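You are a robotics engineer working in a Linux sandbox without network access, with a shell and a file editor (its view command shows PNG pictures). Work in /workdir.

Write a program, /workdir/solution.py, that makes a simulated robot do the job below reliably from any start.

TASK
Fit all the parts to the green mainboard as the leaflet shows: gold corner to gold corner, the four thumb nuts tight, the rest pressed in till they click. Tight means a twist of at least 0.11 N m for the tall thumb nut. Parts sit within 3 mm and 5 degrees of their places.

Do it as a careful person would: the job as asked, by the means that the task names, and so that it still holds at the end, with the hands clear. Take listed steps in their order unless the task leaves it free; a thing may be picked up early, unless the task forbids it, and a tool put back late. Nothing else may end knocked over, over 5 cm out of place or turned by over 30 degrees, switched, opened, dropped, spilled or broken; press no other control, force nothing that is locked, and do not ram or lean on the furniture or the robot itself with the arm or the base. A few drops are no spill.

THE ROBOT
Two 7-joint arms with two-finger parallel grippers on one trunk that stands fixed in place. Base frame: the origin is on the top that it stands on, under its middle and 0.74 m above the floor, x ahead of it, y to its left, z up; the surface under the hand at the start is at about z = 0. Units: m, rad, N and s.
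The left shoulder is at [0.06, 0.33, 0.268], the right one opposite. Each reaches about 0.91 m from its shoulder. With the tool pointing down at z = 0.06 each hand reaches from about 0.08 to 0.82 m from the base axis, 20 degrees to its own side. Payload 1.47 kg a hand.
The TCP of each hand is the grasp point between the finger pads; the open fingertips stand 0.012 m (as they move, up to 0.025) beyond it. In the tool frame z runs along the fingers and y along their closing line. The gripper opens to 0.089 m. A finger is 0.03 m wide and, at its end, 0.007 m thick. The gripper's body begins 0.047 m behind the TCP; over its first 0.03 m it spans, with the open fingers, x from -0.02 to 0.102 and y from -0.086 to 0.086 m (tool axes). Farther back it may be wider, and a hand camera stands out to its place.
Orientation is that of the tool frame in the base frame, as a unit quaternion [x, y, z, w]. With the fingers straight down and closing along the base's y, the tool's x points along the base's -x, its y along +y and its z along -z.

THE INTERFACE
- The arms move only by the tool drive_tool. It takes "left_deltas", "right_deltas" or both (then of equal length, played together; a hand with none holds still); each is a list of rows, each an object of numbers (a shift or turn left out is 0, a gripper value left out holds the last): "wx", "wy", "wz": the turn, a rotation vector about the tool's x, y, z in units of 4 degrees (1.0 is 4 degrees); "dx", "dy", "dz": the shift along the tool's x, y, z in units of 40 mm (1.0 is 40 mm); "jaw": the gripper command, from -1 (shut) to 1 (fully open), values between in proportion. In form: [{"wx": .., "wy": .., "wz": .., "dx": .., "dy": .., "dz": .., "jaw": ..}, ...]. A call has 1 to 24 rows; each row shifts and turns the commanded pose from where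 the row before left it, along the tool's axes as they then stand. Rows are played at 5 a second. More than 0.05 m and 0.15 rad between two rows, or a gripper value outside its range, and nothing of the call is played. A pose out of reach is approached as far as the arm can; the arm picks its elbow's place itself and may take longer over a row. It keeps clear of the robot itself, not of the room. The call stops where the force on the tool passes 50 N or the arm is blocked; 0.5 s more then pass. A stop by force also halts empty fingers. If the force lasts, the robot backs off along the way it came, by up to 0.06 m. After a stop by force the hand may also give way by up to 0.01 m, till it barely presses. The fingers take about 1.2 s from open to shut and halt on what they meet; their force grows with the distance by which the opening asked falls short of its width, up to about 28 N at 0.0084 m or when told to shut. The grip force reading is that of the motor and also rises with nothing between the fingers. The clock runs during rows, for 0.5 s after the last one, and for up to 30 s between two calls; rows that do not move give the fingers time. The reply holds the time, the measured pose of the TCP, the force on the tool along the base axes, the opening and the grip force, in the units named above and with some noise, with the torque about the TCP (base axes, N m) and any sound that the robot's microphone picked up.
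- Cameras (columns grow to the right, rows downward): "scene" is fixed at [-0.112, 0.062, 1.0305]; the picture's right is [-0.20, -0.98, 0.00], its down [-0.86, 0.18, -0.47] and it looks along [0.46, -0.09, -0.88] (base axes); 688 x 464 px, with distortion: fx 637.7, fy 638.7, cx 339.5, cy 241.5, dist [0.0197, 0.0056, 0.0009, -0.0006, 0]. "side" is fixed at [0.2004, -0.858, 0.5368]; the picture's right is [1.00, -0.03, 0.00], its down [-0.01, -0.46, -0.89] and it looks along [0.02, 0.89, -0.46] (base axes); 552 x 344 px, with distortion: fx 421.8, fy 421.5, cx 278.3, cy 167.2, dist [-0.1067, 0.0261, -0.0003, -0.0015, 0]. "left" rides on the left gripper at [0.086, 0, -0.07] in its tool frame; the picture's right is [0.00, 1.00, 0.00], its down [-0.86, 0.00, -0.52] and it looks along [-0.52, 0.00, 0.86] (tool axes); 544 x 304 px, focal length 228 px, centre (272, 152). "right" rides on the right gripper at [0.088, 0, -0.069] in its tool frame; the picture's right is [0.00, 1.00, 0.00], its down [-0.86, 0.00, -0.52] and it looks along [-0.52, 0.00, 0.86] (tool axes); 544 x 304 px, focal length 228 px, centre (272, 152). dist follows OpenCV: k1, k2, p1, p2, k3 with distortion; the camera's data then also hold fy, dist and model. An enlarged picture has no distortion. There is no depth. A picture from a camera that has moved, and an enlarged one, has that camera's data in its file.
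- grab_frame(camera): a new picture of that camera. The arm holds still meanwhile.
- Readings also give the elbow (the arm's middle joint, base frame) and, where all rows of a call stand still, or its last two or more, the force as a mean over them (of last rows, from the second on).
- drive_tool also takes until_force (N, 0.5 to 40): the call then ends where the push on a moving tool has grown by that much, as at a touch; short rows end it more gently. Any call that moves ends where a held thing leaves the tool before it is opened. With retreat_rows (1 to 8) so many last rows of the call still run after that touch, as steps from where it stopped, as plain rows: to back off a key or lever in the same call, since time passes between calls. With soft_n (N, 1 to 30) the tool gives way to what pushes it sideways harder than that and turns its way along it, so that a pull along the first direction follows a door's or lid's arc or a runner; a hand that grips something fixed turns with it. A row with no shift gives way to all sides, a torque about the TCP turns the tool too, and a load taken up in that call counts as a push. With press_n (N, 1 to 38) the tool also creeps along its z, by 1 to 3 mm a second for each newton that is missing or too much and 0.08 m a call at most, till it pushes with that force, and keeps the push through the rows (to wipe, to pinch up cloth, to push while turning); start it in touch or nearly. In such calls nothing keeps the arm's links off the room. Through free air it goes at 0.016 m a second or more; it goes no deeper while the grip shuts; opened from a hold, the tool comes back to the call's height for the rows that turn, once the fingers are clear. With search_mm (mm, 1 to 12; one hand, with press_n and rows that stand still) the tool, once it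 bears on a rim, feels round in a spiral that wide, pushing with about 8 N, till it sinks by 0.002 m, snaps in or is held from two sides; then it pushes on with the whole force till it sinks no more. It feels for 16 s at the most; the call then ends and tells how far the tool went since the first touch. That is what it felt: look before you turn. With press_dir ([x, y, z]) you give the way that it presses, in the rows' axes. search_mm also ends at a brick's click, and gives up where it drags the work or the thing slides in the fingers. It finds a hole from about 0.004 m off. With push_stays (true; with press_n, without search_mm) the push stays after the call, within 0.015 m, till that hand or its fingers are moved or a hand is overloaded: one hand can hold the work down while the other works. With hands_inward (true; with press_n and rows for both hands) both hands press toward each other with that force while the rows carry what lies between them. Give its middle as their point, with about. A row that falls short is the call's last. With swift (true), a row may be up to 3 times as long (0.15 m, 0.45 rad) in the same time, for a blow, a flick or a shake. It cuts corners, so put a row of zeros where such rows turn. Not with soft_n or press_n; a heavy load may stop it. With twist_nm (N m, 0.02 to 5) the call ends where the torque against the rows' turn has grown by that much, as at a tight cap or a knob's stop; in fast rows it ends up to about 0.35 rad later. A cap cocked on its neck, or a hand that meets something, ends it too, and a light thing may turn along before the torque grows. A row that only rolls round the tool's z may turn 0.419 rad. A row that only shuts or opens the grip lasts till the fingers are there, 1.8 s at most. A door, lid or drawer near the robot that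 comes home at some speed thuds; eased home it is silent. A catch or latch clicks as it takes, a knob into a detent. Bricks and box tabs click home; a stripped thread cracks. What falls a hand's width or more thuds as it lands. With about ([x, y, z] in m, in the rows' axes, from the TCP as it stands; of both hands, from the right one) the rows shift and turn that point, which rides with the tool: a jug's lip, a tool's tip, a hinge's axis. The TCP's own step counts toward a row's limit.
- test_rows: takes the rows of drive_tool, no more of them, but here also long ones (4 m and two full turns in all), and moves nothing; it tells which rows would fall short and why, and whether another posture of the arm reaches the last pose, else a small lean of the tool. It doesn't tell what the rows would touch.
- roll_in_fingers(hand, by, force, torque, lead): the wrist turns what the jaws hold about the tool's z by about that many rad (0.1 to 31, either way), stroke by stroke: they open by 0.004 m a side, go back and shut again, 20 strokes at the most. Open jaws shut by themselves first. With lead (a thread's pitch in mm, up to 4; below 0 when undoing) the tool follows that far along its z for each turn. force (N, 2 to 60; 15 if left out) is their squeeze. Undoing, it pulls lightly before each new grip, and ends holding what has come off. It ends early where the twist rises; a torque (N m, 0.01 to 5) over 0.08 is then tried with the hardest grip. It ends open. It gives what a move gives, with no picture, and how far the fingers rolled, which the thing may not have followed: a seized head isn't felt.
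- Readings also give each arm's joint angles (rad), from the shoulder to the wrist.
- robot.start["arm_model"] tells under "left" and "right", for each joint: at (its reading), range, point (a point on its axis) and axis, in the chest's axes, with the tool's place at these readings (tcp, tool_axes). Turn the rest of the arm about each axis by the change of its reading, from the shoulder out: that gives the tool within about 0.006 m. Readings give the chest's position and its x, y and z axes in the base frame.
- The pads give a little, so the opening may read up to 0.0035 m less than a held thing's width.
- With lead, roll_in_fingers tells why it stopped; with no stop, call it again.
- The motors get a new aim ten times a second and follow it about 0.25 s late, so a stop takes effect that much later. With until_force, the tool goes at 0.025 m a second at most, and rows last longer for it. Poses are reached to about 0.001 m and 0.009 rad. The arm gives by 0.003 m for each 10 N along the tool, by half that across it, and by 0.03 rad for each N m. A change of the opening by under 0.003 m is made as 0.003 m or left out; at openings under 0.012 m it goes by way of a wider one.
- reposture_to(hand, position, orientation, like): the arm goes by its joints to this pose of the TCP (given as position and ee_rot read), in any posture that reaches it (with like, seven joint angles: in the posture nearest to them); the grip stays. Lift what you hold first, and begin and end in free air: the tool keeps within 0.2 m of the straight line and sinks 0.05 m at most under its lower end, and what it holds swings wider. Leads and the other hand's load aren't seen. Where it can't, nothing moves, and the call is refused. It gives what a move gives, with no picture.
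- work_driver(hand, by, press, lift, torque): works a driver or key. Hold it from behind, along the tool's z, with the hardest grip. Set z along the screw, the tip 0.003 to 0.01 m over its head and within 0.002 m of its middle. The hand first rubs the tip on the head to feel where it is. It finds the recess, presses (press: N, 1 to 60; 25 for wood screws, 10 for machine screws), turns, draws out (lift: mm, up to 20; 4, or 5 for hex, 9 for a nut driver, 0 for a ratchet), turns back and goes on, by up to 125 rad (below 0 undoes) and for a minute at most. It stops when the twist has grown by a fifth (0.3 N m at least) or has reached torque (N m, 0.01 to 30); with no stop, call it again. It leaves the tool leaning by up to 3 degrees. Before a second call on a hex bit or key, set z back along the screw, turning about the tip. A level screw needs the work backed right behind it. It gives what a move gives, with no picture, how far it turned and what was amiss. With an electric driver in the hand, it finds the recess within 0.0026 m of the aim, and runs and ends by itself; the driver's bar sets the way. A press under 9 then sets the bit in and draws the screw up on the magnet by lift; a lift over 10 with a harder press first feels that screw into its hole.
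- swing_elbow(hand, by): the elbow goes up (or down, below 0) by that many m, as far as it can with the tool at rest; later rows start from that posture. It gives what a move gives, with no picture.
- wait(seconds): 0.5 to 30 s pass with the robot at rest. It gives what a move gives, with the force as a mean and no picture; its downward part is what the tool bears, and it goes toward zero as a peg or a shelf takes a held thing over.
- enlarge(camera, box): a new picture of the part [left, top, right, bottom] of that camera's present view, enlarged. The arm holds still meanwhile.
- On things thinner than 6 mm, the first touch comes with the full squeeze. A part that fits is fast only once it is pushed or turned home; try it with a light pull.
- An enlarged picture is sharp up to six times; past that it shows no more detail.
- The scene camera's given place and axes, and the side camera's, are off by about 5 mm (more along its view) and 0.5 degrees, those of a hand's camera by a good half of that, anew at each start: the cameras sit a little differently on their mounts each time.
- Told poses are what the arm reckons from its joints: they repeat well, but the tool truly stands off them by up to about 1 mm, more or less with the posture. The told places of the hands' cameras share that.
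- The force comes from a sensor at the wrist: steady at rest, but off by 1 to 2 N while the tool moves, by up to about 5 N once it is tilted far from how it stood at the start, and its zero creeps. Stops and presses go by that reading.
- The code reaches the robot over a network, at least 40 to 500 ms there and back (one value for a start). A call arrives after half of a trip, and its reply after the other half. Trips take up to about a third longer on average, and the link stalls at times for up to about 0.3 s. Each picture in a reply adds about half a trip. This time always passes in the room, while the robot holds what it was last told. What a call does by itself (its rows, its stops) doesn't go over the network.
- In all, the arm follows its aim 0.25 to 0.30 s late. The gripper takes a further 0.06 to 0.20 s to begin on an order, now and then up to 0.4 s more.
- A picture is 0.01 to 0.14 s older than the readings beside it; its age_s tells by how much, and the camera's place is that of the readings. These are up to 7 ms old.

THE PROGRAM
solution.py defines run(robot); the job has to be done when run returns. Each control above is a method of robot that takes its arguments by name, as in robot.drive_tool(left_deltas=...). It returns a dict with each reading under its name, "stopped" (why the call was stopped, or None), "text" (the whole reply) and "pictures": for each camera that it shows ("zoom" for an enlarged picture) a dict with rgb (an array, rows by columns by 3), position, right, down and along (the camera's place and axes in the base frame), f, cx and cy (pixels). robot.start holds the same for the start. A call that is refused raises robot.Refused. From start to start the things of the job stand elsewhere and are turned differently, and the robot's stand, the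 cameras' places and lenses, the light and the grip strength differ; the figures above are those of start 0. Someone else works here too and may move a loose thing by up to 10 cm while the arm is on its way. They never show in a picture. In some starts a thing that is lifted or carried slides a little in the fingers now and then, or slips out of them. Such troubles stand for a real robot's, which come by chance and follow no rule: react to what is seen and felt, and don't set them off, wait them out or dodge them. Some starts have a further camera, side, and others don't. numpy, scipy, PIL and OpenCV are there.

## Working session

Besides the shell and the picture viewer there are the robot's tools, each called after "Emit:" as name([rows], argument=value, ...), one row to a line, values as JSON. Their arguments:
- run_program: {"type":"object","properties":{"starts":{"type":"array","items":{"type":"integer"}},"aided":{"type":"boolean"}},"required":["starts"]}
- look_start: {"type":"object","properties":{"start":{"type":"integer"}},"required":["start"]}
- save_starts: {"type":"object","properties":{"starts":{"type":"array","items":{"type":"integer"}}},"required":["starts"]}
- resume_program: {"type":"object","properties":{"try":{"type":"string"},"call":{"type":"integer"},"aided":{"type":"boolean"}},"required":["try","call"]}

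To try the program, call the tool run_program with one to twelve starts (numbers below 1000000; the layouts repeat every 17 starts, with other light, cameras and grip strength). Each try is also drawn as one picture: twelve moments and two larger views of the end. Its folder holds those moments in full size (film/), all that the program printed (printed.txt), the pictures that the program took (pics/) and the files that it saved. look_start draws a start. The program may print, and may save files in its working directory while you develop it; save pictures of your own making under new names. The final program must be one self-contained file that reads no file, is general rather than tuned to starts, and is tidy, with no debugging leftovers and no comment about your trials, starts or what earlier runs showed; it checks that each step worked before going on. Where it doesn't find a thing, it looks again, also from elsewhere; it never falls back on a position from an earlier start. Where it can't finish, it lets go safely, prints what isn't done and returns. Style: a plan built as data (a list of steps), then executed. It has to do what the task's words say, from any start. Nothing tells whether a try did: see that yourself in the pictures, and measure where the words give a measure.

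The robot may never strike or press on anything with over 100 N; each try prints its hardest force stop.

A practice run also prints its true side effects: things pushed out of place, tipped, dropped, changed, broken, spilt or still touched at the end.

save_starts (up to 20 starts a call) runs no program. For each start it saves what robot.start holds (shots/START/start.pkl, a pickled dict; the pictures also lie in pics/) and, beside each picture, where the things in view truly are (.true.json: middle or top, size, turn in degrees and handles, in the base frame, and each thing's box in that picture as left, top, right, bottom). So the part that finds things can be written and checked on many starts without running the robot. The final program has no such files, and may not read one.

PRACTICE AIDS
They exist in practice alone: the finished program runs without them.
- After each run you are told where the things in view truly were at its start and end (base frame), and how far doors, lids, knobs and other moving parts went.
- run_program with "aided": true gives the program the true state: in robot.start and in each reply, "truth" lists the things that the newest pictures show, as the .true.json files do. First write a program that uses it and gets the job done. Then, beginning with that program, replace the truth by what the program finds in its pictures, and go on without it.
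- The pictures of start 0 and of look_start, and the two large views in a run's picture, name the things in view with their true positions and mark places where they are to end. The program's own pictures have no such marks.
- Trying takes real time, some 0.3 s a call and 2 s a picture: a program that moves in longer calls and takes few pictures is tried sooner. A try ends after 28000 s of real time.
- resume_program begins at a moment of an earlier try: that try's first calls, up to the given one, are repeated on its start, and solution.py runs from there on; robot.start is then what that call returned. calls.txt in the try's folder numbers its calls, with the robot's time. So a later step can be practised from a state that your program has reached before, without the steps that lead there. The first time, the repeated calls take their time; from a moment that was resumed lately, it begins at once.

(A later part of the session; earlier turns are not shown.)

```bash
cd /workdir && cat src/00_head.py src/10_geometry.py src/20_arm.py
```

```text
import itertools
from dataclasses import dataclass, field
from functools import cached_property, lru_cache

import cv2
import numpy as np
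from scipy.optimize import least_squares
from scipy.sparse.csgraph import dijkstra
from scipy.spatial.transform import Rotation
# ---------------------------------------------------------------------------
# Geometry. Lengths are in mm throughout; poses are 4 x 4 matrices.
# ---------------------------------------------------------------------------

X, Y, Z = np.eye(3)


def pose(R=None, p=(0, 0, 0)):
    T = np.eye(4)
    if R is not None:
        T[:3, :3] = R
    T[:3, 3] = p
    return T


def shift(x=0.0, y=0.0, z=0.0):
    return pose(None, (x, y, z))


def rotation(axis, degrees):
    return Rotation.from_rotvec(np.radians(degrees) * np.asarray(axis, float)).as_matrix()


def turn(axis, degrees):
    return pose(rotation(axis, degrees))


def inverse(T):
    return pose(T[:3, :3].T, -T[:3, :3].T @ T[:3, 3])


def apply(T, points):
    return np.asarray(points, float) @ T[:3, :3].T + T[:3, 3]


def apply_each(poses, points):
    """The points under each of many poses."""
    return points @ poses[:, :3, :3].swapaxes(1, 2) + poses[:, None, :3, 3]


def step_pose(v):
    """The pose of a shift v[:3] and a rotation vector v[3:]."""
    return pose(Rotation.from_rotvec(v[3:6]).as_matrix(), v[:3])


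def rotvec(R):
    return Rotation.from_matrix(R).as_rotvec()


def angle_between(A, B):
    return np.degrees(np.linalg.norm(rotvec(A[:3, :3].T @ B[:3, :3])))


def distance(A, B):
    return np.linalg.norm(A[:3, 3] - B[:3, 3])


def dot(a, b):
    return (a * b).sum(-1)


def unit(v):
    v = np.asarray(v, float)
    return v / (np.linalg.norm(v, axis=-1, keepdims=True) + 1e-12)


def shuffled(values):
    return np.random.default_rng(0).permutation(values)


def box(x0, x1, y0, y1, z0, z1, colour="grey"):
    return (x0, x1, y0, y1, z0, z1, colour, False)


def block(x, y, length, width, z0, z1, colour="grey"):
    return box(x - length / 2, x + length / 2, y - width / 2, y + width / 2, z0, z1, colour)


def rod(x, y, diameter, z0, z1, colour="grey"):
    return block(x, y, diameter, diameter, z0, z1, colour)[:-1] + (True,)


def frame(x, y, length, width, wall, z0, z1, colour):
    """Four walls round an opening."""
    a, b = (length - wall) / 2, (width - wall) / 2
    return ([block(x + s * a, y, wall, width, z0, z1, colour) for s in (-1, 1)]
            + [block(x, y + s * b, length, wall, z0, z1, colour) for s in (-1, 1)])


class Shape:
    """A union of boxes and upright rods, with sample points along its edges."""

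    def __init__(self, solids, step=2.0):
        self.solids = list(solids)
        bounds = np.array([s[:6] for s in solids], float).reshape(-1, 3, 2)
        self.mid = bounds.mean(2)
        self.half = (bounds[:, :, 1] - bounds[:, :, 0]) / 2
        self.colour = np.array([s[6] for s in solids])
        self.round = np.array([s[7] for s in solids])
        self.low, self.high = bounds[:, :, 0].min(0), bounds[:, :, 1].max(0)
        self.centre = (self.low + self.high) / 2
        self.radius = np.linalg.norm(self.high - self.low) / 2
        self.step = step

    def distances(self, points, which=slice(None)):
        """Signed distance of each point from each solid."""
        x, y, z = (np.abs(points[..., i, None] - self.mid[which, i]) for i in range(3))
        is_round = self.round[which]
        if is_round.any():
            x, y = np.where(is_round, np.sqrt(x * x + y * y), x), np.where(is_round, -1e3, y)
        x, y, z = (d - half for d, half in zip((x, y, z), self.half[which].T))
        outside = np.sqrt(sum(np.maximum(d, 0) ** 2 for d in (x, y, z)))
        return outside + np.minimum(np.maximum(np.maximum(x, y), z), 0)

    def distance(self, points):
        return self.distances(points).min(-1)

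    def hides(self, points, eye):
        """Whether the shape stands between each point and the eye."""
        if not len(points):
            return np.zeros(0, bool)
        middle = points.mean(0)
        aside = np.linalg.norm(np.cross(self.mid - middle, unit(eye - middle)), axis=1)
        k = aside < np.linalg.norm(self.half, axis=1) + np.linalg.norm(points - middle, axis=1).max()
        half, is_round = self.half[k], self.round[k]
        o = points[:, None] - self.mid[k]
        d = (eye - points + 1e-9)[:, None]
        enter, leave = np.zeros(o.shape[:2]), np.ones(o.shape[:2])
        for i in range(3):
            a, b = (-half[:, i] - o[..., i]) / d[..., i], (half[:, i] - o[..., i]) / d[..., i]
            enter, leave = np.maximum(enter, np.minimum(a, b)), np.minimum(leave, np.maximum(a, b))
        if is_round.any():
            o, d = o[:, is_round, :2], d[..., :2]
            dd, od = dot(d, d), dot(o, d)
            root = np.sqrt(np.maximum(od ** 2 - dd * (dot(o, o) - half[is_round, 0] ** 2), 0))
            enter[:, is_round] = np.maximum(enter[:, is_round], (-od - root) / dd)
            leave[:, is_round] = np.minimum(leave[:, is_round], (-od + root) / dd)
        return (leave > enter).any(1)

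    def _along(self, length):
        n = max(1, int(round(length / self.step)))
        return (np.arange(n) + 0.5) / n * 2 - 1

    @cached_property
    def edges(self):
        """Points on the edges, in random order, with both face normals and a way out."""
        rows = []
        for k, half in enumerate(self.half):
            if self.round[k]:
                a = np.pi * self._along(max(2 * np.pi * half[0], 10 * self.step))
                rows += [(k, r + s * Z, r, s * Z) for s in (-1, 1)
                         for r in np.outer(np.cos(a), X) + np.outer(np.sin(a), Y)]
                continue
            for i, (t, m, n) in enumerate(((X, Y, Z), (Y, Z, X), (Z, X, Y))):
                if 2 * half[i] > 0.45 * self.step:
                    rows += [(k, u * t + a * m + b * n, a * m, b * n) for a in (-1, 1)
                             for b in (-1, 1) for u in self._along(2 * half[i])]
        k, u, m, n = (np.array(column) for column in zip(*rows))
        points = self.mid[k] + self.half[k] * u
        alike = self.colour[k][:, None] == self.colour
        beside = [self.distances(points + 0.12 * s * (m - n)) < 0 for s in (1, -1)]
        buried = self.distance(points + 0.12 * (m + n)) < 0
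        filled = [b.any(1) for b in beside]
        seam = ((beside[0] | beside[1]) & alike).any(1) & (filled[0] ^ filled[1]) & ~buried
        keep = shuffled(np.flatnonzero(~seam & ~(buried & filled[0] & filled[1])))
        out = np.where(buried[:, None], np.where(filled[0][:, None], n - m, m - n), m + n)
        return points[keep], m[keep], n[keep], out[keep]

    def outline(self, eye, most):
        """Up to about that many edge points seen from eye, with their directions and weights."""
        points, m, n, out = (column[:3 * most] for column in self.edges)
        sides = dot(m, eye - points), dot(n, eye - points)
        weight = np.where(sides[0] * sides[1] < 0, 1.0, 0.6)
        columns = [(points, np.cross(m, n), out, weight)]
        for j in np.flatnonzero(self.round & (self.half[:, 2] > 0.3)):
            v = (eye - self.mid[j])[:2]
            spread = np.arccos(min(1.0, self.half[j, 0] / (np.hypot(*v) + 1e-9)))
            heights = self._along(2 * self.half[j, 2] * len(points) / len(self.edges[0]))
            for a in np.arctan2(v[1], v[0]) + np.array([-spread, spread]):
                r = np.tile([np.cos(a), np.sin(a), 0], (len(heights), 1))
                columns.append((self.mid[j] + self.half[j] * (r + np.outer(heights, Z)),
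                                np.tile(Z, (len(r), 1)), r, np.ones(len(r))))
        points, tangent, out, weight = (np.concatenate(column) for column in zip(*columns))
        seen = np.flatnonzero(~self.hides(points + 0.06 * out, eye))
        seen = seen[np.linspace(0, len(seen) - 1, min(most, len(seen))).astype(int)]
        return points[seen], tangent[seen], weight[seen]

    def patches(self, eye, most):
        """Up to that many surface points seen from eye, with their colours and weights."""
        points, k, normals = (column[:4 * most] for column in self.skin)
        facing = dot(normals, unit(eye - points))
        seen = np.flatnonzero(facing > 0.15)
        seen = seen[~self.hides(points[seen] + 0.05 * normals[seen], eye)][:most]
        return points[seen], self.colour[k[seen]], facing[seen]

    @cached_property
    def skin(self):
        """Points on the outer surface, in random order, with their solids and normals."""
        rows = []
        for k, (mid, half) in enumerate(zip(self.mid, self.half)):
            ticks = [h * self._along(2 * h) for h in half]
            for i, axis in enumerate((X, Y, Z)):
                for s in (-1, 1):
                    face = ticks[:i] + [[s * half[i]]] + ticks[i + 1:]
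                    p = np.stack(np.meshgrid(*face), -1).reshape(-1, 3)
                    normal = np.tile(s * axis, (len(p), 1))
                    if self.round[k]:
                        p[:, :2] = unit(p[:, :2]) * np.abs(p[:, :2]).max(1, keepdims=True)
                        normal = normal if i == 2 else unit(p * [1, 1, 0])
                    rows.append((mid + p, np.full(len(p), k), normal))
        points, k, normals = (np.concatenate(column) for column in zip(*rows))
        outer = shuffled(np.flatnonzero(self.nearness(points + 0.03 * normals, 1) > 0))
        return points[outer], k[outer], normals[outer]

    @cached_property
    def wire(self):
        """Points along the edges of all solids, corners included."""
        points = []
        for mid, half, is_round in zip(self.mid, self.half, self.round):
            step = max(3.0, min(half.min() / 2, half.max() / 8, 15))
            ticks = [np.linspace(-h, h, 1 + int(np.ceil(2 * h / step))) for h in half]
            if is_round:
                a = np.linspace(0, 2 * np.pi, 12, endpoint=False)
                points += [mid + np.stack([half[0] * np.cos(a), half[0] * np.sin(a), 0 * a + z], 1)
                           for z in ticks[2]]
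                continue
            for i in range(3):
                lines = [t if j == i else t[[0, -1]] for j, t in enumerate(ticks)]
                points.append(mid + np.stack(np.meshgrid(*lines), -1).reshape(-1, 3))
        return np.unique(np.concatenate(points).round(2), axis=0)

    @cached_property
    def balls(self):
        """Rows of centre and radius: spheres that cover the shape."""
        rows = []
        for mid, half in zip(self.mid, self.half):
            n = np.ceil(half / max(17, half.min()) - 1e-6).astype(int)
            cells = np.meshgrid(*[((np.arange(k) + 0.5) / k * 2 - 1) * h for k, h in zip(n, half)])
            rows += [(*(mid + c), 0.9 * np.linalg.norm(half / n))
                     for c in np.stack(cells, -1).reshape(-1, 3)]
        return np.array(rows)

    def nearness(self, points, enough):
        """Each point's distance from the shape, told only up to enough."""
        result = np.array(np.broadcast_to(enough, points.shape[:-1]), float)
        near = (np.abs(points - self.centre) - (self.high - self.centre)).max(-1) < result
        if near.any():
            p, best = points[near], result[near]
            low, high = (p - best[:, None]).min(0), (p + best[:, None]).max(0)
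            which = np.flatnonzero(((self.mid + self.half > low)
                                    & (self.mid - self.half < high)).all(1))
            for chunk in np.array_split(which, 1 + len(which) * len(p) // 100000):
                if len(chunk):
                    best = np.minimum(best, self.distances(p, chunk).min(-1))
            result[near] = best
        return result


def gap(a, A, b, B, enough=6.0):
    """The distance between shape a at pose A and shape b at pose B, up to enough."""
    T = inverse(B) @ A
    if np.linalg.norm(apply(T, a.centre) - b.centre) > a.radius + b.radius + enough:
        return enough
    return min(b.nearness(apply(T, a.wire), enough).min(),
               a.nearness(apply(inverse(T), b.wire), enough).min())
# ---------------------------------------------------------------------------
# The arms and grippers
# ---------------------------------------------------------------------------

SIDES = ("left", "right")
SHOULDER = {"left": np.array([60.0, 330, 268]), "right": np.array([60.0, -330, 268])}
JOINT_SIGN = {"left": np.array([-1.0, 1, -1, -1, -1, 1, -1]),
              "right": np.array([1.0, 1, 1, -1, 1, 1, 1])}
JOINT_ZERO = np.array([0, 0, 0, np.pi, 0, 0, 0])
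JOINT_LOW = np.array([-3.054, -2.024, -3.054, -0.052, -3.054, -1.658, -3.054])
JOINT_HIGH = np.array([3.054, 2.059, 3.054, 3.159, 3.054, 3.106, 3.054])
LINKS = ((0, 0, 0), (0, -1, 0), (0, 1, 293), (52.5, 1, 0), (77.5, 1, 342.5), (0, 1, 0),
         (76, -1, 246.8))
TWISTS = {k: turn(X, 90 * k) for k in (-1, 0, 1)}

# Spheres round the arm: link, centre in that link's frame, radius.
ARM_BALLS = np.array([
    (1, 0, 0, 0, 68), (1, 0, 0, 65, 58), (1, 0, -75, 50, 60), (2, 0, 0, -145, 60),
    (2, 18, 0, -72, 62), (3, 0, 0, 45, 58), (3, 0, 0, -55, 58), (3, 35, -55, -60, 60),
    (3, 70, -120, -40, 58), (3, 77, -170, 0, 50), (4, 0, 0, -112, 56), (4, 0, 0, -56, 66),
    (5, 0, 0, 38, 50), (5, 0, 0, -38, 50), (5, 76, 5, 0, 54), (5, 76, 60, 0, 46)], float)
UPPER_ARM, WRIST = slice(0, 5), slice(12, None)

# The robot's standing parts: the post with its head, and the two columns.
TRUNK = Shape(
    [rod(0, 0, 100, 0, 40), box(-40, 88, -26, 26, 55, 115), box(-160, 25, -25, 25, 40, 700),
     box(-200, 60, -110, 110, 680, 1000)]
    + [rod(60, y, diameter, 0, top) for y in (-330, 330) for diameter, top in ((128, 14), (106, 190))])

# The hand camera in the tool's frame, as its maker gives it.
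LENS = pose(np.array([[0, 1, 0], [-0.8566, 0, -0.516], [-0.516, 0, 0.8566]]).T, (87, 0, -70))
FULL_OPENING = 89.0
PAD_HALF = 16.0


def tip(width):
    """How far the fingertips stand beyond the TCP at this opening."""
    return np.sqrt(55 ** 2 - (width / 2 - 9) ** 2) - 30


@lru_cache(None)
def _fingers(width):
    w, t = width / 2, tip(width)
    finger = [(PAD_HALF, w, w + 7, t - 41, t), (8, w + 7, w + 13.5, t - 56, t - 8),
              (14, w + 6, w + 30, t - 66, t - 43), (14, w + 20, w + 50, t - 82, t - 56)]
    return Shape([box(-x, x, *sorted((s * y0, s * y1)), z0, z1)
                  for x, y0, y1, z0, z1 in finger for s in (-1, 1)])


@lru_cache(None)
def _gripper(width):
    return Shape(_fingers(width).solids + [
        box(-27, 27, -51, 51, -75, -46), box(-36, 36, -51, 51, -150, -75),
        box(-56, -33, -17, 17, -120, -80), box(75, 108, -15, 15, -98, -65),
        box(35, 85, -7, 7, -128, -92), rod(0, 0, 78, -190, -150)])


def fingers(width):
    """The shape of the two fingers in the tool's frame."""
    return _fingers(round(float(np.clip(width, 0, FULL_OPENING)) * 2) / 2)


def gripper(width):
    """The whole gripper's shape in the tool's frame."""
    return _gripper(round(float(np.clip(width, 0, FULL_OPENING)) * 2) / 2)


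def link_poses(side, joints):
    """The frames of the seven links; the last is the tool's."""
    angles = np.asarray(joints) * JOINT_SIGN[side] + JOINT_ZERO
    T, frames = pose(None, SHOULDER[side]), []
    for i, (a, twist, d) in enumerate(LINKS):
        M = np.zeros(angles.shape[:-1] + (4, 4))
        M[..., 0, 0] = M[..., 1, 1] = np.cos(angles[..., i])
        M[..., 1, 0] = np.sin(angles[..., i])
        M[..., 0, 1] = -M[..., 1, 0]
        M[..., 2:, 2:] = [[1, d], [0, 1]]
        T = T @ TWISTS[twist] @ shift(a) @ M
        frames.append(T)
    return np.stack(frames, -3)


def postures(side, T, count=180, margin=0.1):
    """Sets of joint angles that bring the tool to T, sampled over the last joint."""
    R = T[:3, :3]
    (_, _, upper), (a3, _, _), (a4, _, fore), _, (a6, _, tool) = LINKS[2:]
    c7 = np.linspace(JOINT_LOW[6] + margin, JOINT_HIGH[6] - margin, count)
    s, c = np.sin(c7)[:, None], np.cos(c7)[:, None]
    x6, z6 = c * R[:, 0] - s * R[:, 1], -s * R[:, 0] - c * R[:, 1]
    v = T[:3, 3] - tool * R[:, 2] - a6 * x6 - SHOULDER[side]
    l1, l2 = np.hypot(upper, a3), np.hypot(a4, fore)
    found = []
    with np.errstate(invalid="ignore"):
        c4 = (np.arctan2(a3 * fore + upper * a4, a3 * a4 - upper * fore)
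              - np.arccos((dot(v, v) - l1 ** 2 - l2 ** 2) / (2 * l1 * l2)))
        s4, k4 = np.sin(c4)[:, None], np.cos(c4)[:, None]
        across, along = a4 + a3 * k4 + upper * s4, fore + a3 * s4 - upper * k4
        flat = v - dot(v, z6)[:, None] * z6
        share = along / np.linalg.norm(flat, axis=1, keepdims=True)
        for wrist in (1, -1):
            z5 = share * unit(flat) + wrist * np.sqrt(1 - share ** 2) * np.cross(z6, unit(flat))
            x4 = (v - along * z5) / across
            z4 = np.cross(z5, x4)
            x3, z3 = k4 * x4 + s4 * z5, s4 * x4 - k4 * z5
            c5 = np.arctan2(dot(z6, x4), -dot(z6, z4))
            x5 = np.cos(c5)[:, None] * x4 + np.sin(c5)[:, None] * z4
            c6 = np.arctan2(dot(x6, z5), dot(x6, x5))
            for g in (1, -1):
                found.append(np.stack([
                    np.arctan2(g * z3[:, 1], g * z3[:, 0]), g * np.arccos(z3[:, 2]),
                    np.arctan2(g * np.cross(z3, x3)[:, 2], -g * x3[:, 2]), c4, c5, c6, c7], 1))
        q = (np.vstack(found) - JOINT_ZERO) * JOINT_SIGN[side]
        return q[((q > JOINT_LOW + margin) & (q < JOINT_HIGH - margin)).all(1)]


def strain(joints):
    """How awkward each posture is: near a limit, twisted, stretched or with the wrist straight."""
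    room = np.minimum(joints - JOINT_LOW, JOINT_HIGH - joints)
    q = np.moveaxis(joints, -1, 0)
    return (4 * (np.maximum(0.55 - room, 0) ** 2).sum(-1) + 0.25 * q[2] ** 2 + 0.06 * q[4] ** 2
            + 0.02 * q[6] ** 2 + 2.5 * np.clip(0.45 - q[5], 0, 1) + 1.5 * np.maximum(0.9 - q[3], 0)
            + np.maximum(np.abs(q[1]) - 0.7, 0) + np.maximum(np.abs(q[0]) - 1.9, 0))
```

```bash
cd /workdir && cat src/30_vision.py src/40_models.py
```

```text
# ---------------------------------------------------------------------------
# Pictures, and fitting solid models to them
# ---------------------------------------------------------------------------

# For each colour: its hue and the tolerance on that, then its range of saturation and of brightness.
COLOURS = {
    "red": (355, 16, 0.50, 1.1, 0.10, 1.1), "orange": (22, 9, 0.55, 1.1, 0.20, 1.1),
    "copper": (20, 16, 0.22, 1.1, 0.08, 1.1), "gold": (38, 14, 0.30, 1.1, 0.15, 1.1),
    "yellow": (50, 9, 0.50, 1.1, 0.20, 1.1), "green": (135, 35, 0.30, 1.1, 0.06, 1.1),
    "blue": (218, 16, 0.55, 1.1, 0.06, 1.1), "purple": (268, 20, 0.35, 1.1, 0.12, 1.1),
    "white": (0, 360, -0.1, 0.22, 0.40, 1.1), "metal": (0, 360, -0.1, 0.24, 0.16, 1.1),
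    "black": (0, 360, -0.1, 1.1, -0.1, 0.24), "mat": (0, 360, -0.1, 0.50, 0.12, 0.55)}


def likeness(hsv, colour):
    """How well each pixel agrees with the named colour, from 0 to 1."""
    hue, tolerance, dull, vivid, dark, bright = COLOURS[colour]
    h, s, v = np.moveaxis(hsv, -1, 0)
    margins = ((tolerance - np.abs((h - hue + 180) % 360 - 180)) / 8, (s - dull) / 0.12,
               (vivid - s) / 0.12, (v - dark) / 0.1, (bright - v) / 0.1)
    return np.clip(0.5 + np.minimum.reduce(margins), 0, 1)


def slopes(rgb, blur):
    """The colour gradients of a picture, scaled so that its grain stays under about 1."""
    tone = cv2.GaussianBlur((rgb.astype(np.float32) / 255) ** 0.75, (0, 0), blur)
    gx, gy = cv2.Sobel(tone, -1, 1, 0), cv2.Sobel(tone, -1, 0, 1)
    size = np.sqrt(dot(gx[::3, ::3], gx[::3, ::3]) + dot(gy[::3, ::3], gy[::3, ::3]))
    grain = 2.2 * np.percentile(np.r_[size[size > 0], 0], 30) + 0.012
    return gx / grain, gy / grain


def sample(image, pixels):
    pixels = pixels.astype(np.float32)
    return cv2.remap(image, pixels[..., 0], pixels[..., 1], cv2.INTER_LINEAR)


class View:
    """A picture without distortion; T is its camera's pose (x right, y down, z ahead)."""

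    def __init__(self, rgb, T, f, cx, cy):
        self.rgb, self.T, self.f, self.c = np.ascontiguousarray(rgb), T, f, np.array([cx, cy])
        self.size = np.array(rgb.shape[1::-1])
        self.screens, self.tool = [], None

    @property
    def eye(self):
        return self.T[:3, 3]

    @cached_property
    def slopes(self):
        return slopes(self.rgb, 1.1)

    @cached_property
    def hsv(self):
        return cv2.cvtColor(cv2.GaussianBlur(self.rgb.astype(np.float32) / 255, (0, 0), 1.0),
                            cv2.COLOR_RGB2HSV)

    def project(self, points):
        q = (points - self.eye) @ self.T[:3, :3]
        return self.c + self.f * q[..., :2] / np.maximum(q[..., 2:], 1.0)

    def cast(self, points, z):
        """Where the lines of sight through the points meet the level z."""
        rays = points - self.eye
        return self.eye + rays * ((z - self.eye[2]) / rays[..., 2:])

    def scale(self, point):
        """Pixels for each mm at that point."""
        return self.f / max((point - self.eye) @ self.T[:3, 2], 1.0)

    def shows(self, points, others=()):
        """Whether each point is in the picture, and not behind a gripper or one of the others."""
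        uv = self.project(points)
        seen = ((uv > 3) & (uv < self.size - 4)).all(-1)
        lifted = points + 1.5 * unit(self.eye - points)
        for shape, T in (*self.screens, *others):
            back = inverse(T)
            seen[seen] = ~shape.hides(apply(back, lifted[seen]), apply(back, self.eye))
        return seen

    def edge_strength(self, pixels, normals):
        """How strong an edge with these normals is at these pixels (n by m by 2)."""
        gx, gy = (sample(g, pixels) for g in self.slopes)
        nx, ny = normals[:, None, :1], normals[:, None, 1:]
        across, along = gx * nx + gy * ny, gy * nx - gx * ny
        return np.sqrt(dot(across, across)) - 1.2 * np.sqrt(dot(along, along))


class Matches:
    """For each visible edge point of a posed shape, the picture's best edge within reach."""

    def __init__(self, view, shape, T, reach, others=(), most=260):
        local, tangent, weight = shape.outline(apply(inverse(T), view.eye), most)
        points = apply(T, local)
        uv = view.project(points)
        along = view.project(points + tangent @ T[:3, :3].T) - uv
        self.scale = view.scale(apply(T, shape.centre))
        weight = weight * np.minimum(np.linalg.norm(along, axis=1) / self.scale, 1)
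        keep = view.shows(points, others) & (weight > 0.1)
        self.whole = weight.sum() + 1e-9
        self.local, self.weight = local[keep], weight[keep]
        self.offset, self.quality, self.planes = np.zeros(0), np.zeros(0), np.zeros((0, 3))
        if keep.any():
            self._search(view, uv[keep], unit(along[keep]), max(reach * self.scale, 1.5))

    def _search(self, view, uv, along, sigma):
        normal = along[:, ::-1] * [-1, 1]
        stride = max(1.0, sigma / 6)
        n = int(np.ceil(2.2 * sigma / stride))
        steps = np.arange(-n, n + 1) * stride
        line = uv[:, None] + steps[:, None] * normal[:, None]
        g = sum(view.edge_strength(line + s * along[:, None], normal) for s in (-1.5, 1.5)) / 2
        inner = g[:, 1:-1]
        peak = (inner >= g[:, :-2]) & (inner > g[:, 2:]) & (inner > 0.7)
        merit = peak * np.sqrt(np.clip(inner, 0, 30)) * np.exp(-0.5 * (steps[1:-1] / sigma) ** 2)
        rows, best = np.arange(len(g)), merit.argmax(1) + 1
        a, b, c = g[rows, best - 1], g[rows, best], g[rows, best + 1]
        self.offset = steps[best] + stride * np.clip(
            0.5 * (a - c) / np.minimum(a - 2 * b + c, -1e-6), -0.5, 0.5)
        self.quality = peak[rows, best - 1] * np.clip((b - 0.4) / 2.0, 0, 1)
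        self.planes = unit(np.c_[view.f * normal, dot(view.c - uv, normal) - self.offset]) @ view.T[:3, :3].T

    def agreement(self):
        """The weighted number of points that lie on an edge."""
        near = np.exp(-0.5 * (self.offset / max(0.45 * self.scale, 1.1)) ** 2)
        return (self.weight * self.quality * near).sum()


def fit(shape, T, views, spread, reaches=(2.0, 1.2, 0.7, 0.4), others=(), pivot=None, most=260):
    """Move the shape from T till its edges lie on those of the pictures.

    Spread is how far it is likely to be off, in mm and degrees, along the pivot's axes.
    """
    pivot = pose(None, apply(T, shape.centre)) if pivot is None else pivot
    from_pivot, axes = inverse(pivot) @ T, pivot[:3, :3]
    stiffness = 1 / (np.asarray(spread) * np.repeat([1, np.pi / 180], 3)) ** 2
    v = np.zeros(6)
    for reach in reaches:
        found = [(view, Matches(view, shape, T, reach, others, most)) for view in views]
        for _ in range(3):
            H, g = np.diag(stiffness), stiffness * v
            for view, m in found:
                points = apply(T, m.local)
                miss = dot(points - view.eye, m.planes)
                J = np.c_[m.planes @ axes, np.cross(points - apply(pivot, v[:3]), m.planes) @ axes]
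                noise = max(0.2, 0.5 / m.scale)
                w = 40 * m.weight * m.quality / m.whole / (noise ** 2 + 4 * (miss * noise / reach) ** 2)
                H, g = H + (J.T * w) @ J, g + (J.T * w) @ miss
            v -= np.linalg.solve(H, g)
            T = pivot @ step_pose(v) @ from_pivot
    return T


def judge(shape, T, views, others=()):
    """How well the pictures bear out the shape at T: by edges, by colours, and the share seen."""
    edges, colours, seen = np.zeros(2), np.zeros(2), 0.0
    for view in views:
        m = Matches(view, shape, T, 0.5, others)
        edges += m.agreement(), m.weight.sum()
        seen += m.weight.sum() / m.whole / len(views)
        points, names, weight = shape.patches(apply(inverse(T), view.eye), 150)
        points = apply(T, points)
        weight = weight * view.shows(points, others)
        hsv = view.hsv[tuple(np.clip(view.project(points), 0, view.size - 1).round().astype(int).T[::-1])]
        for name in set(names) & set(COLOURS):
            colours += (weight * likeness(hsv, name))[names == name].sum(), weight[names == name].sum()
    return edges[0] / (edges[1] + 1), colours[0] / (colours[1] + 1), seen


class Chart:
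    """A picture redrawn on a level square, for trying a shape at all its cells at once."""

    def __init__(self, view, centre, half, pitch, known=()):
        self.view, self.centre, self.pitch = view, np.asarray(centre, float), pitch
        self.middle = int(half / pitch)
        ticks = (np.arange(2 * self.middle + 1) - self.middle) * pitch
        uv = view.project(self.centre + np.stack([*np.meshgrid(ticks, ticks), 0 * np.outer(ticks, ticks)], -1))
        rgb = sample(cv2.GaussianBlur(view.rgb, (0, 0), 0.4 * pitch * view.scale(self.centre) + 0.1), uv)
        self.open = ((uv > 1) & (uv < view.size - 2)).all(-1).astype(np.uint8)
        self.open = cv2.erode(self.open, np.ones((5, 5), np.uint8))
        for outline in known:
            cv2.fillConvexPoly(self.open, cv2.convexHull(self.cells(outline) + self.middle), 0)
        self.hsv = cv2.cvtColor(rgb.astype(np.float32) / 255, cv2.COLOR_RGB2HSV)
        gx, gy = slopes(rgb, 0.6)
        xx, xy, yy = dot(gx, gx), dot(gx, gy), dot(gy, gy)
        angle = np.arctan2(2 * xy, xx - yy) / 2
        size = np.sqrt(xx + yy)
        strength = np.clip((size - 1) / 4, 0, 1) * (size > 0.8 * cv2.dilate(size, np.ones((3, 3)))) * self.open
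        self.layers = {}
        for k in range(8):
            along = (strength * np.maximum(np.cos(2 * angle - k * np.pi / 4), 0) ** 2).astype(np.float32)
            wide = cv2.dilate(along, np.ones((3, 3)))
            self.layers[k] = (0.3 * along + 0.7 * wide - 0.5 * cv2.blur(wide, (11, 11))).astype(np.float32)

    def cells(self, points):
        flat = self.view.cast(points, self.centre[2]) - self.centre
        return np.round(np.clip(flat[:, :2] / self.pitch, -9999, 9999)).astype(np.int32)

    def layer(self, key):
        if key not in self.layers:
            self.layers[key] = (np.where(self.open, likeness(self.hsv, key), 0.2) - 0.5).astype(np.float32)
        return self.layers[key]

    def total(self, cells, keys, weights):
        """For each cell, the weighted sum of the keyed layers at these offsets from it."""
        n = len(self.open)
        result = np.zeros((n, n), np.float32)
        for (x, y), key, w in zip(cells.tolist(), keys.tolist(), (weights / (weights.sum() + 1e-9)).tolist()):
            if max(abs(x), abs(y)) < n:
                to = result[max(-y, 0):n - max(y, 0), max(-x, 0):n - max(x, 0)]
                cv2.scaleAdd(self.layer(key)[max(y, 0):n + min(y, 0), max(x, 0):n + min(x, 0)], w, to, to)
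        return result

    def search(self, shape, poses, each=1, detail=70):
        """Slide each of the poses over the level; the scores and poses of its best places."""
        found = []
        for T in poses:
            eye = apply(inverse(T), self.view.eye)
            local, tangent, weight = shape.outline(eye, detail)
            a, b = (self.view.cast(apply(T, p), self.centre[2]) for p in (local, local + tangent))
            across = np.round(np.arctan2((b - a)[:, 0], (a - b)[:, 1]) * 8 / np.pi).astype(int) % 8
            weight = weight * np.minimum(np.linalg.norm(b - a, axis=1), 1)
            score = self.total(self.cells(a), across, weight)
            points, names, weight = shape.patches(eye, detail // 2)
            told = np.isin(names, list(COLOURS))
            score += 0.5 * self.total(self.cells(apply(T, points[told])), names[told], weight[told])
            depth = (apply(T, shape.centre) - self.view.eye)[2] / (self.centre - self.view.eye)[2]
            for _ in range(each):
                _, best, _, cell = cv2.minMaxLoc(score)
                found.append((best, shift(*(np.array(cell) - self.middle) * self.pitch * depth) @ T))
                cv2.circle(score, cell, int(0.4 * shape.radius / self.pitch), -1, -1)
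        return sorted(found, key=lambda item: -item[0])
# ---------------------------------------------------------------------------
# The things. In the board's frame x runs to the right, y away from the reader
# of its print and z up from the bench. A part's origin is the middle of its foot.
# ---------------------------------------------------------------------------

PCB_TOP = 28.0
CORNERS = [(i, j) for i in (-1, 1) for j in (-1, 1)]
CPU_AT = np.array([31.0, -40.0])
STUDS = [CPU_AT + (34 * i, 29 * j) for i, j in CORNERS]
MEMORY_SLOTS = [(x, -38.0) for x in (-33, -57, -81, -105)]


def socket(x, y, length, width, top, colour, wall=1.3):
    return frame(x, y, length, width, wall, PCB_TOP, top, colour)


def cpu_guides():
    x, y = CPU_AT
    return [block(x + i * a, y + j * b, length, width, PCB_TOP, 35.1,
                  "gold" if i == j == -1 else "black") for i, j in CORNERS
            for a, b, length, width in ((17.25, 21.5, 10.7, 2.2), (21.5, 17.25, 2.2, 10.7))]


def fins(count, length, width, thickness, z0, z1, colour):
    ends = (length - thickness) / 2
    return [block(x, 0, thickness, width, z0, z1, colour) for x in np.linspace(-ends, ends, count)]


BOARD = Shape(
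    [box(-120.5, 123.5, -110, 110, 26.4, PCB_TOP, "green"),
     block(*CPU_AT, 31, 31, PCB_TOP, 32.2, "gold"), rod(9.5, 58, 20, PCB_TOP, 32.6, "metal"),
     box(83, 109, 92.8, 102, PCB_TOP, 38.4, "black"),
     box(103.4, 124.5, -74, -40, PCB_TOP, 41.5, "blue")]
    + [box(103.4, 124.5, y0, y1, PCB_TOP, top, "metal")
       for y0, y1, top in ((-17.2, 2, 55), (-38.3, -22.3, 44.5), (-96, -80, 55))]
    + socket(-100, 94, 15.2, 7.9, 35.7, "white") + socket(-100, 56, 21.5, 8.3, 35.7, "orange")
    + socket(5, 94, 17.2, 9.7, 38.7, "yellow") + socket(51, 97, 18.4, 9.3, 35.7, "purple")
    + socket(75, 64, 40.7, 7.9, 36.4, "black") + socket(37, 27, 90.7, 8, 36.5, "blue")
    + socket(-51, 66, 44.3, 34.3, 33.3, "black") + socket(31, -98, 62.2, 16.5, 33.3, "black")
    + [block(*at, 7.6, 139.8, PCB_TOP, 34.9, "black") for at in MEMORY_SLOTS] + cpu_guides()
    + [rod(*at, d, z0, z1, "metal") for at in STUDS
       for d, z0, z1 in ((8, PCB_TOP, 39.75), (5, 39.75, 53.35))]
    + [block(85.1, y, 8.3, 8.3, PCB_TOP, 34.8, "black") for y in range(-78, 0, 12)]
    + [rod(95.9, y, 6, PCB_TOP, 35.6, "metal") for y in range(-78, 0, 12)], step=4)

# The mat that carries the board, with its tray and the parts' holders.
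MAT = Shape(
    [box(-315, 322, -125, 120, 0, 10, "mat"), box(-124, 127, -115, 115, 10, 26, "black"),
     block(-288.5, -80.3, 22, 22, 10, 22, "white")]
    + [block(1.5 + 129 * i, 102 * j, 7, 36, 10, 24, "white") for i, j in CORNERS]
    + [block(1.5 + 113 * i, 117.5 * j, 26, 5, 10, 24, "white") for i, j in CORNERS]
    + [block(x, y, length, width, 10, top, "white") for x, y, length, width, top in (
        (173.7, 84.8, 29, 16, 18.6), (218.7, 84.8, 26, 17, 18.8), (261.8, 84.8, 24.5, 17.2, 21.6),
        (303.5, 84.8, 23, 15.8, 18.3), (-242, 49.4, 104, 21, 19), (-232, 95.3, 54, 21, 19),
        (197.3, -25.3, 49, 9, 17), (197.3, -84.7, 49, 9, 17))]
    + [block(-161.6 - 28 * k, -48.5, 12.5, 140, 10, 17.7, "white") for k in range(4)]
    + [rod(x, y, 4.6, 10, 19.7, "metal") for x in (265, 309) for y in (-35, -85)], step=8)

# The room that the things beside the mat take up: a box of rags, a glove and another job.
NEIGHBOURS = Shape(
    [box(342, 540, 3, 272, 0, 97), box(365, 515, 30, 245, 0, 140), box(-500, -338, -90, 70, 0, 45),
     box(540, 1200, 20, 350, 0, 400), box(520, 1200, -300, 20, 0, 130)])

LEAFLET = Shape([box(-210, 210, 0, 3, 0, 297, "white")], step=12)
LEAFLET_LEAN = turn(X, -29)


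@dataclass(eq=False)
class Kind:
    """A kind of part. Each grip is a solid and the axis along which the jaws span it."""
    name: str
    colour: str
    solids: list
    grips: list
    mouth: float
    symmetry: int = 2
    bulk: list = None
    mass: float = 0.02

    @cached_property
    def shape(self):
        """As the cameras see it."""
        size = Shape(self.solids).radius
        return Shape(self.solids, step=float(np.clip(size / 16, 1.2, 3.5)))

    @cached_property
    def body(self):
        """As the fingers meet it."""
        return Shape(self.bulk or self.solids)


def module(name, colour, plug, length, width, height, mouth):
    case = block(0, 0, length, width, plug[2], height, colour)
    return Kind(name, colour, [block(0, 0, *plug[:2], 0, plug[2], "plug"), case],
                [(case, 1), (case, 0)], mouth)


def heat_sink(name, colour, count, length, width, height, mass):
    whole = block(0, 0, length, width, 0, height, colour)
    return Kind(name, colour, [block(0, 0, length, width, 0, 5.5, colour)]
                + fins(count, length, width, 1.6, 5.5, height, colour),
                [(whole, 1), (whole, 0), (whole, 2)], 33.3, bulk=[whole], mass=mass)


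PROCESSOR = Kind(
    "processor", "metal",
    [block(0, 0, 38, 38, 0, 1.5, "green"), block(0, 0, 32.4, 32.4, 1.5, 5, "metal"),
     box(-16, -11.5, -16, -11.5, 4.9, 5.06, "gold")],
    [(block(0, 0, 38, 38, 0, 5), axis) for axis in (0, 1)], 35.1, symmetry=1,
    bulk=[block(0, 0, 38, 38, 0, 5)])
BLUE_SINK = heat_sink("blue heat sink", "blue", 11, 40, 30, 19, 0.03)
NARROW_SINK = heat_sink("narrow heat sink", "metal", 16, 58, 12, 22, 0.03)
COPPER_SINK = Kind(
    "copper heat sink", "copper",
    [block(0, 0, 84, 76, 4, 7, "copper"), block(0, 0, 32, 32, 0, 4, "copper")]
    + fins(15, 50, 75, 1.2, 7, 29, "copper")
    + [rod(34 * i, 29 * j, 6.2, 6.95, 7.05, "hole") for i, j in CORNERS],
    [(block(0, 0, 50, 75, 7, 29), 0), (block(0, 0, 50, 75, 7, 29), 1)], 49.4, mass=0.36,
    bulk=[block(0, 0, 84, 76, 4, 7), block(0, 0, 32, 32, 0, 4), block(0, 0, 50, 75, 7, 29)])
NUT = Kind(
    "thumb nut", "metal",
    [rod(0, 0, 10.6, 0, 2, "metal"), rod(0, 0, 9.1, 2, 27.5, "metal"),
     rod(0, 0, 19.6, 27.5, 42, "metal")],
    [(rod(0, 0, 20, 28, 42), 0), (rod(0, 0, 11, 0, 28), 0)], 53.35, symmetry=0, mass=0.03,
    bulk=[rod(0, 0, 20, 28, 42), rod(0, 0, 11, 0, 28)])
MEMORY = Kind(
    "memory stick", "red",
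    [block(0, 0, 1.4, 133, 0, 31, "plug"), block(0, 0, 6.6, 128.5, 6.8, 31.7, "red"),
     box(-3.36, 3.36, 43, 58, 19.5, 31.76, "white")],
    [(block(0, 0, 6.8, 128, 7, 32), 0), (block(0, 0, 1.4, 128, 0, 32), 2)], 34.9, symmetry=1)
SECURITY = module("security module", "purple", (13, 4, 7), 18.7, 9.6, 31, 35.7)
KEY = module("licence key", "yellow", (12, 4.5, 10.5), 18, 9, 46, 38.7)
BOOT = module("boot module", "orange", (16, 3, 7), 25.8, 9, 39, 35.7)
BEEPER = Kind(
    "beeper", "white",
    [block(0, 0, 10, 2.6, 0, 7, "black"), rod(0, 0, 15.9, 7, 21.8, "white"),
     rod(0, 0, 2.7, 21.75, 21.85, "hole")],
    [(rod(0, 0, 16, 7, 22), 0)], 35.7)
GRAPHICS = Kind(
    "graphics card", "blue",
    [block(0, 0, 84.5, 1.6, 0, 7.5, "gold"), box(-61, 86.5, -0.8, 0.8, 7.5, 61.8, "black"),
     box(-58, 58.8, -6.5, 6.5, 9, 61.4, "black"), box(-45, 48.3, -7.5, 7.5, 53.7, 61.7, "blue"),
     box(72, 86.5, -2.5, 7.3, 15, 30.6, "metal"), box(72, 86.5, -2.5, 7.3, 37, 53.7, "metal"),
     box(86.5, 87.5, -3, 14.8, 7.5, 69.6, "metal")],
    [(box(-45, 48, -7.5, 7.5, 40, 62), 1), (box(-42, 42, -0.8, 0.8, 0, 62), 2)], 36.5,
    symmetry=1, mass=0.15)
NETWORK = Kind(
    "network card", "green",
    [block(0, 0, 34.6, 1.6, 0, 7.5, "gold"), box(-34, 48, -0.8, 0.8, 7.5, 51.4, "green"),
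     box(-23.9, 8, -4.9, 4.9, 15.9, 49.2, "metal"), box(48, 49, -2.9, 15, 7.5, 59.5, "metal")]
    + [box(12, 22.8, -3.6, 3.6, z, z + 13, "black") for z in (16.5, 34)]
    + [box(27, 48, -5, 5, z, z + 16, "metal") for z in (13.8, 32.6)],
    [(box(-24, 8, -5, 5, 16, 49), 1), (box(-17, 17, -0.8, 0.8, 0, 51.4), 2),
     (box(-34, -18, -0.8, 0.8, 7.5, 51.4), 2)], 36.4, symmetry=1, mass=0.04)


@dataclass(frozen=True)
class Step:
    """Fit one part of this kind at this seat on the board, and fasten it in this way."""
    kind: Kind
    seat: tuple
    fastening: str


PLAN = [
    Step(PROCESSOR, (*CPU_AT, 32.2), "lay"),
    Step(BLUE_SINK, (-51, 66, 29), "click"),
    Step(NARROW_SINK, (31, -98, 29), "click"),
    Step(COPPER_SINK, (*CPU_AT, 37.2), "lay"),
    *[Step(NUT, (*STUDS[k], 44.2), "screw") for k in (0, 3, 1, 2)],
    *[Step(MEMORY, (*at, 29), "click") for at in MEMORY_SLOTS],
    Step(SECURITY, (51, 97, 28.8), "click"),
    Step(KEY, (5, 94, 28.8), "click"),
    Step(BEEPER, (-100, 94, 28.8), "click"),
    Step(BOOT, (-100, 56, 28.8), "click"),
    Step(GRAPHICS, (37, 27, 29), "click"),
    Step(NETWORK, (75, 64, 29), "click"),
]
```

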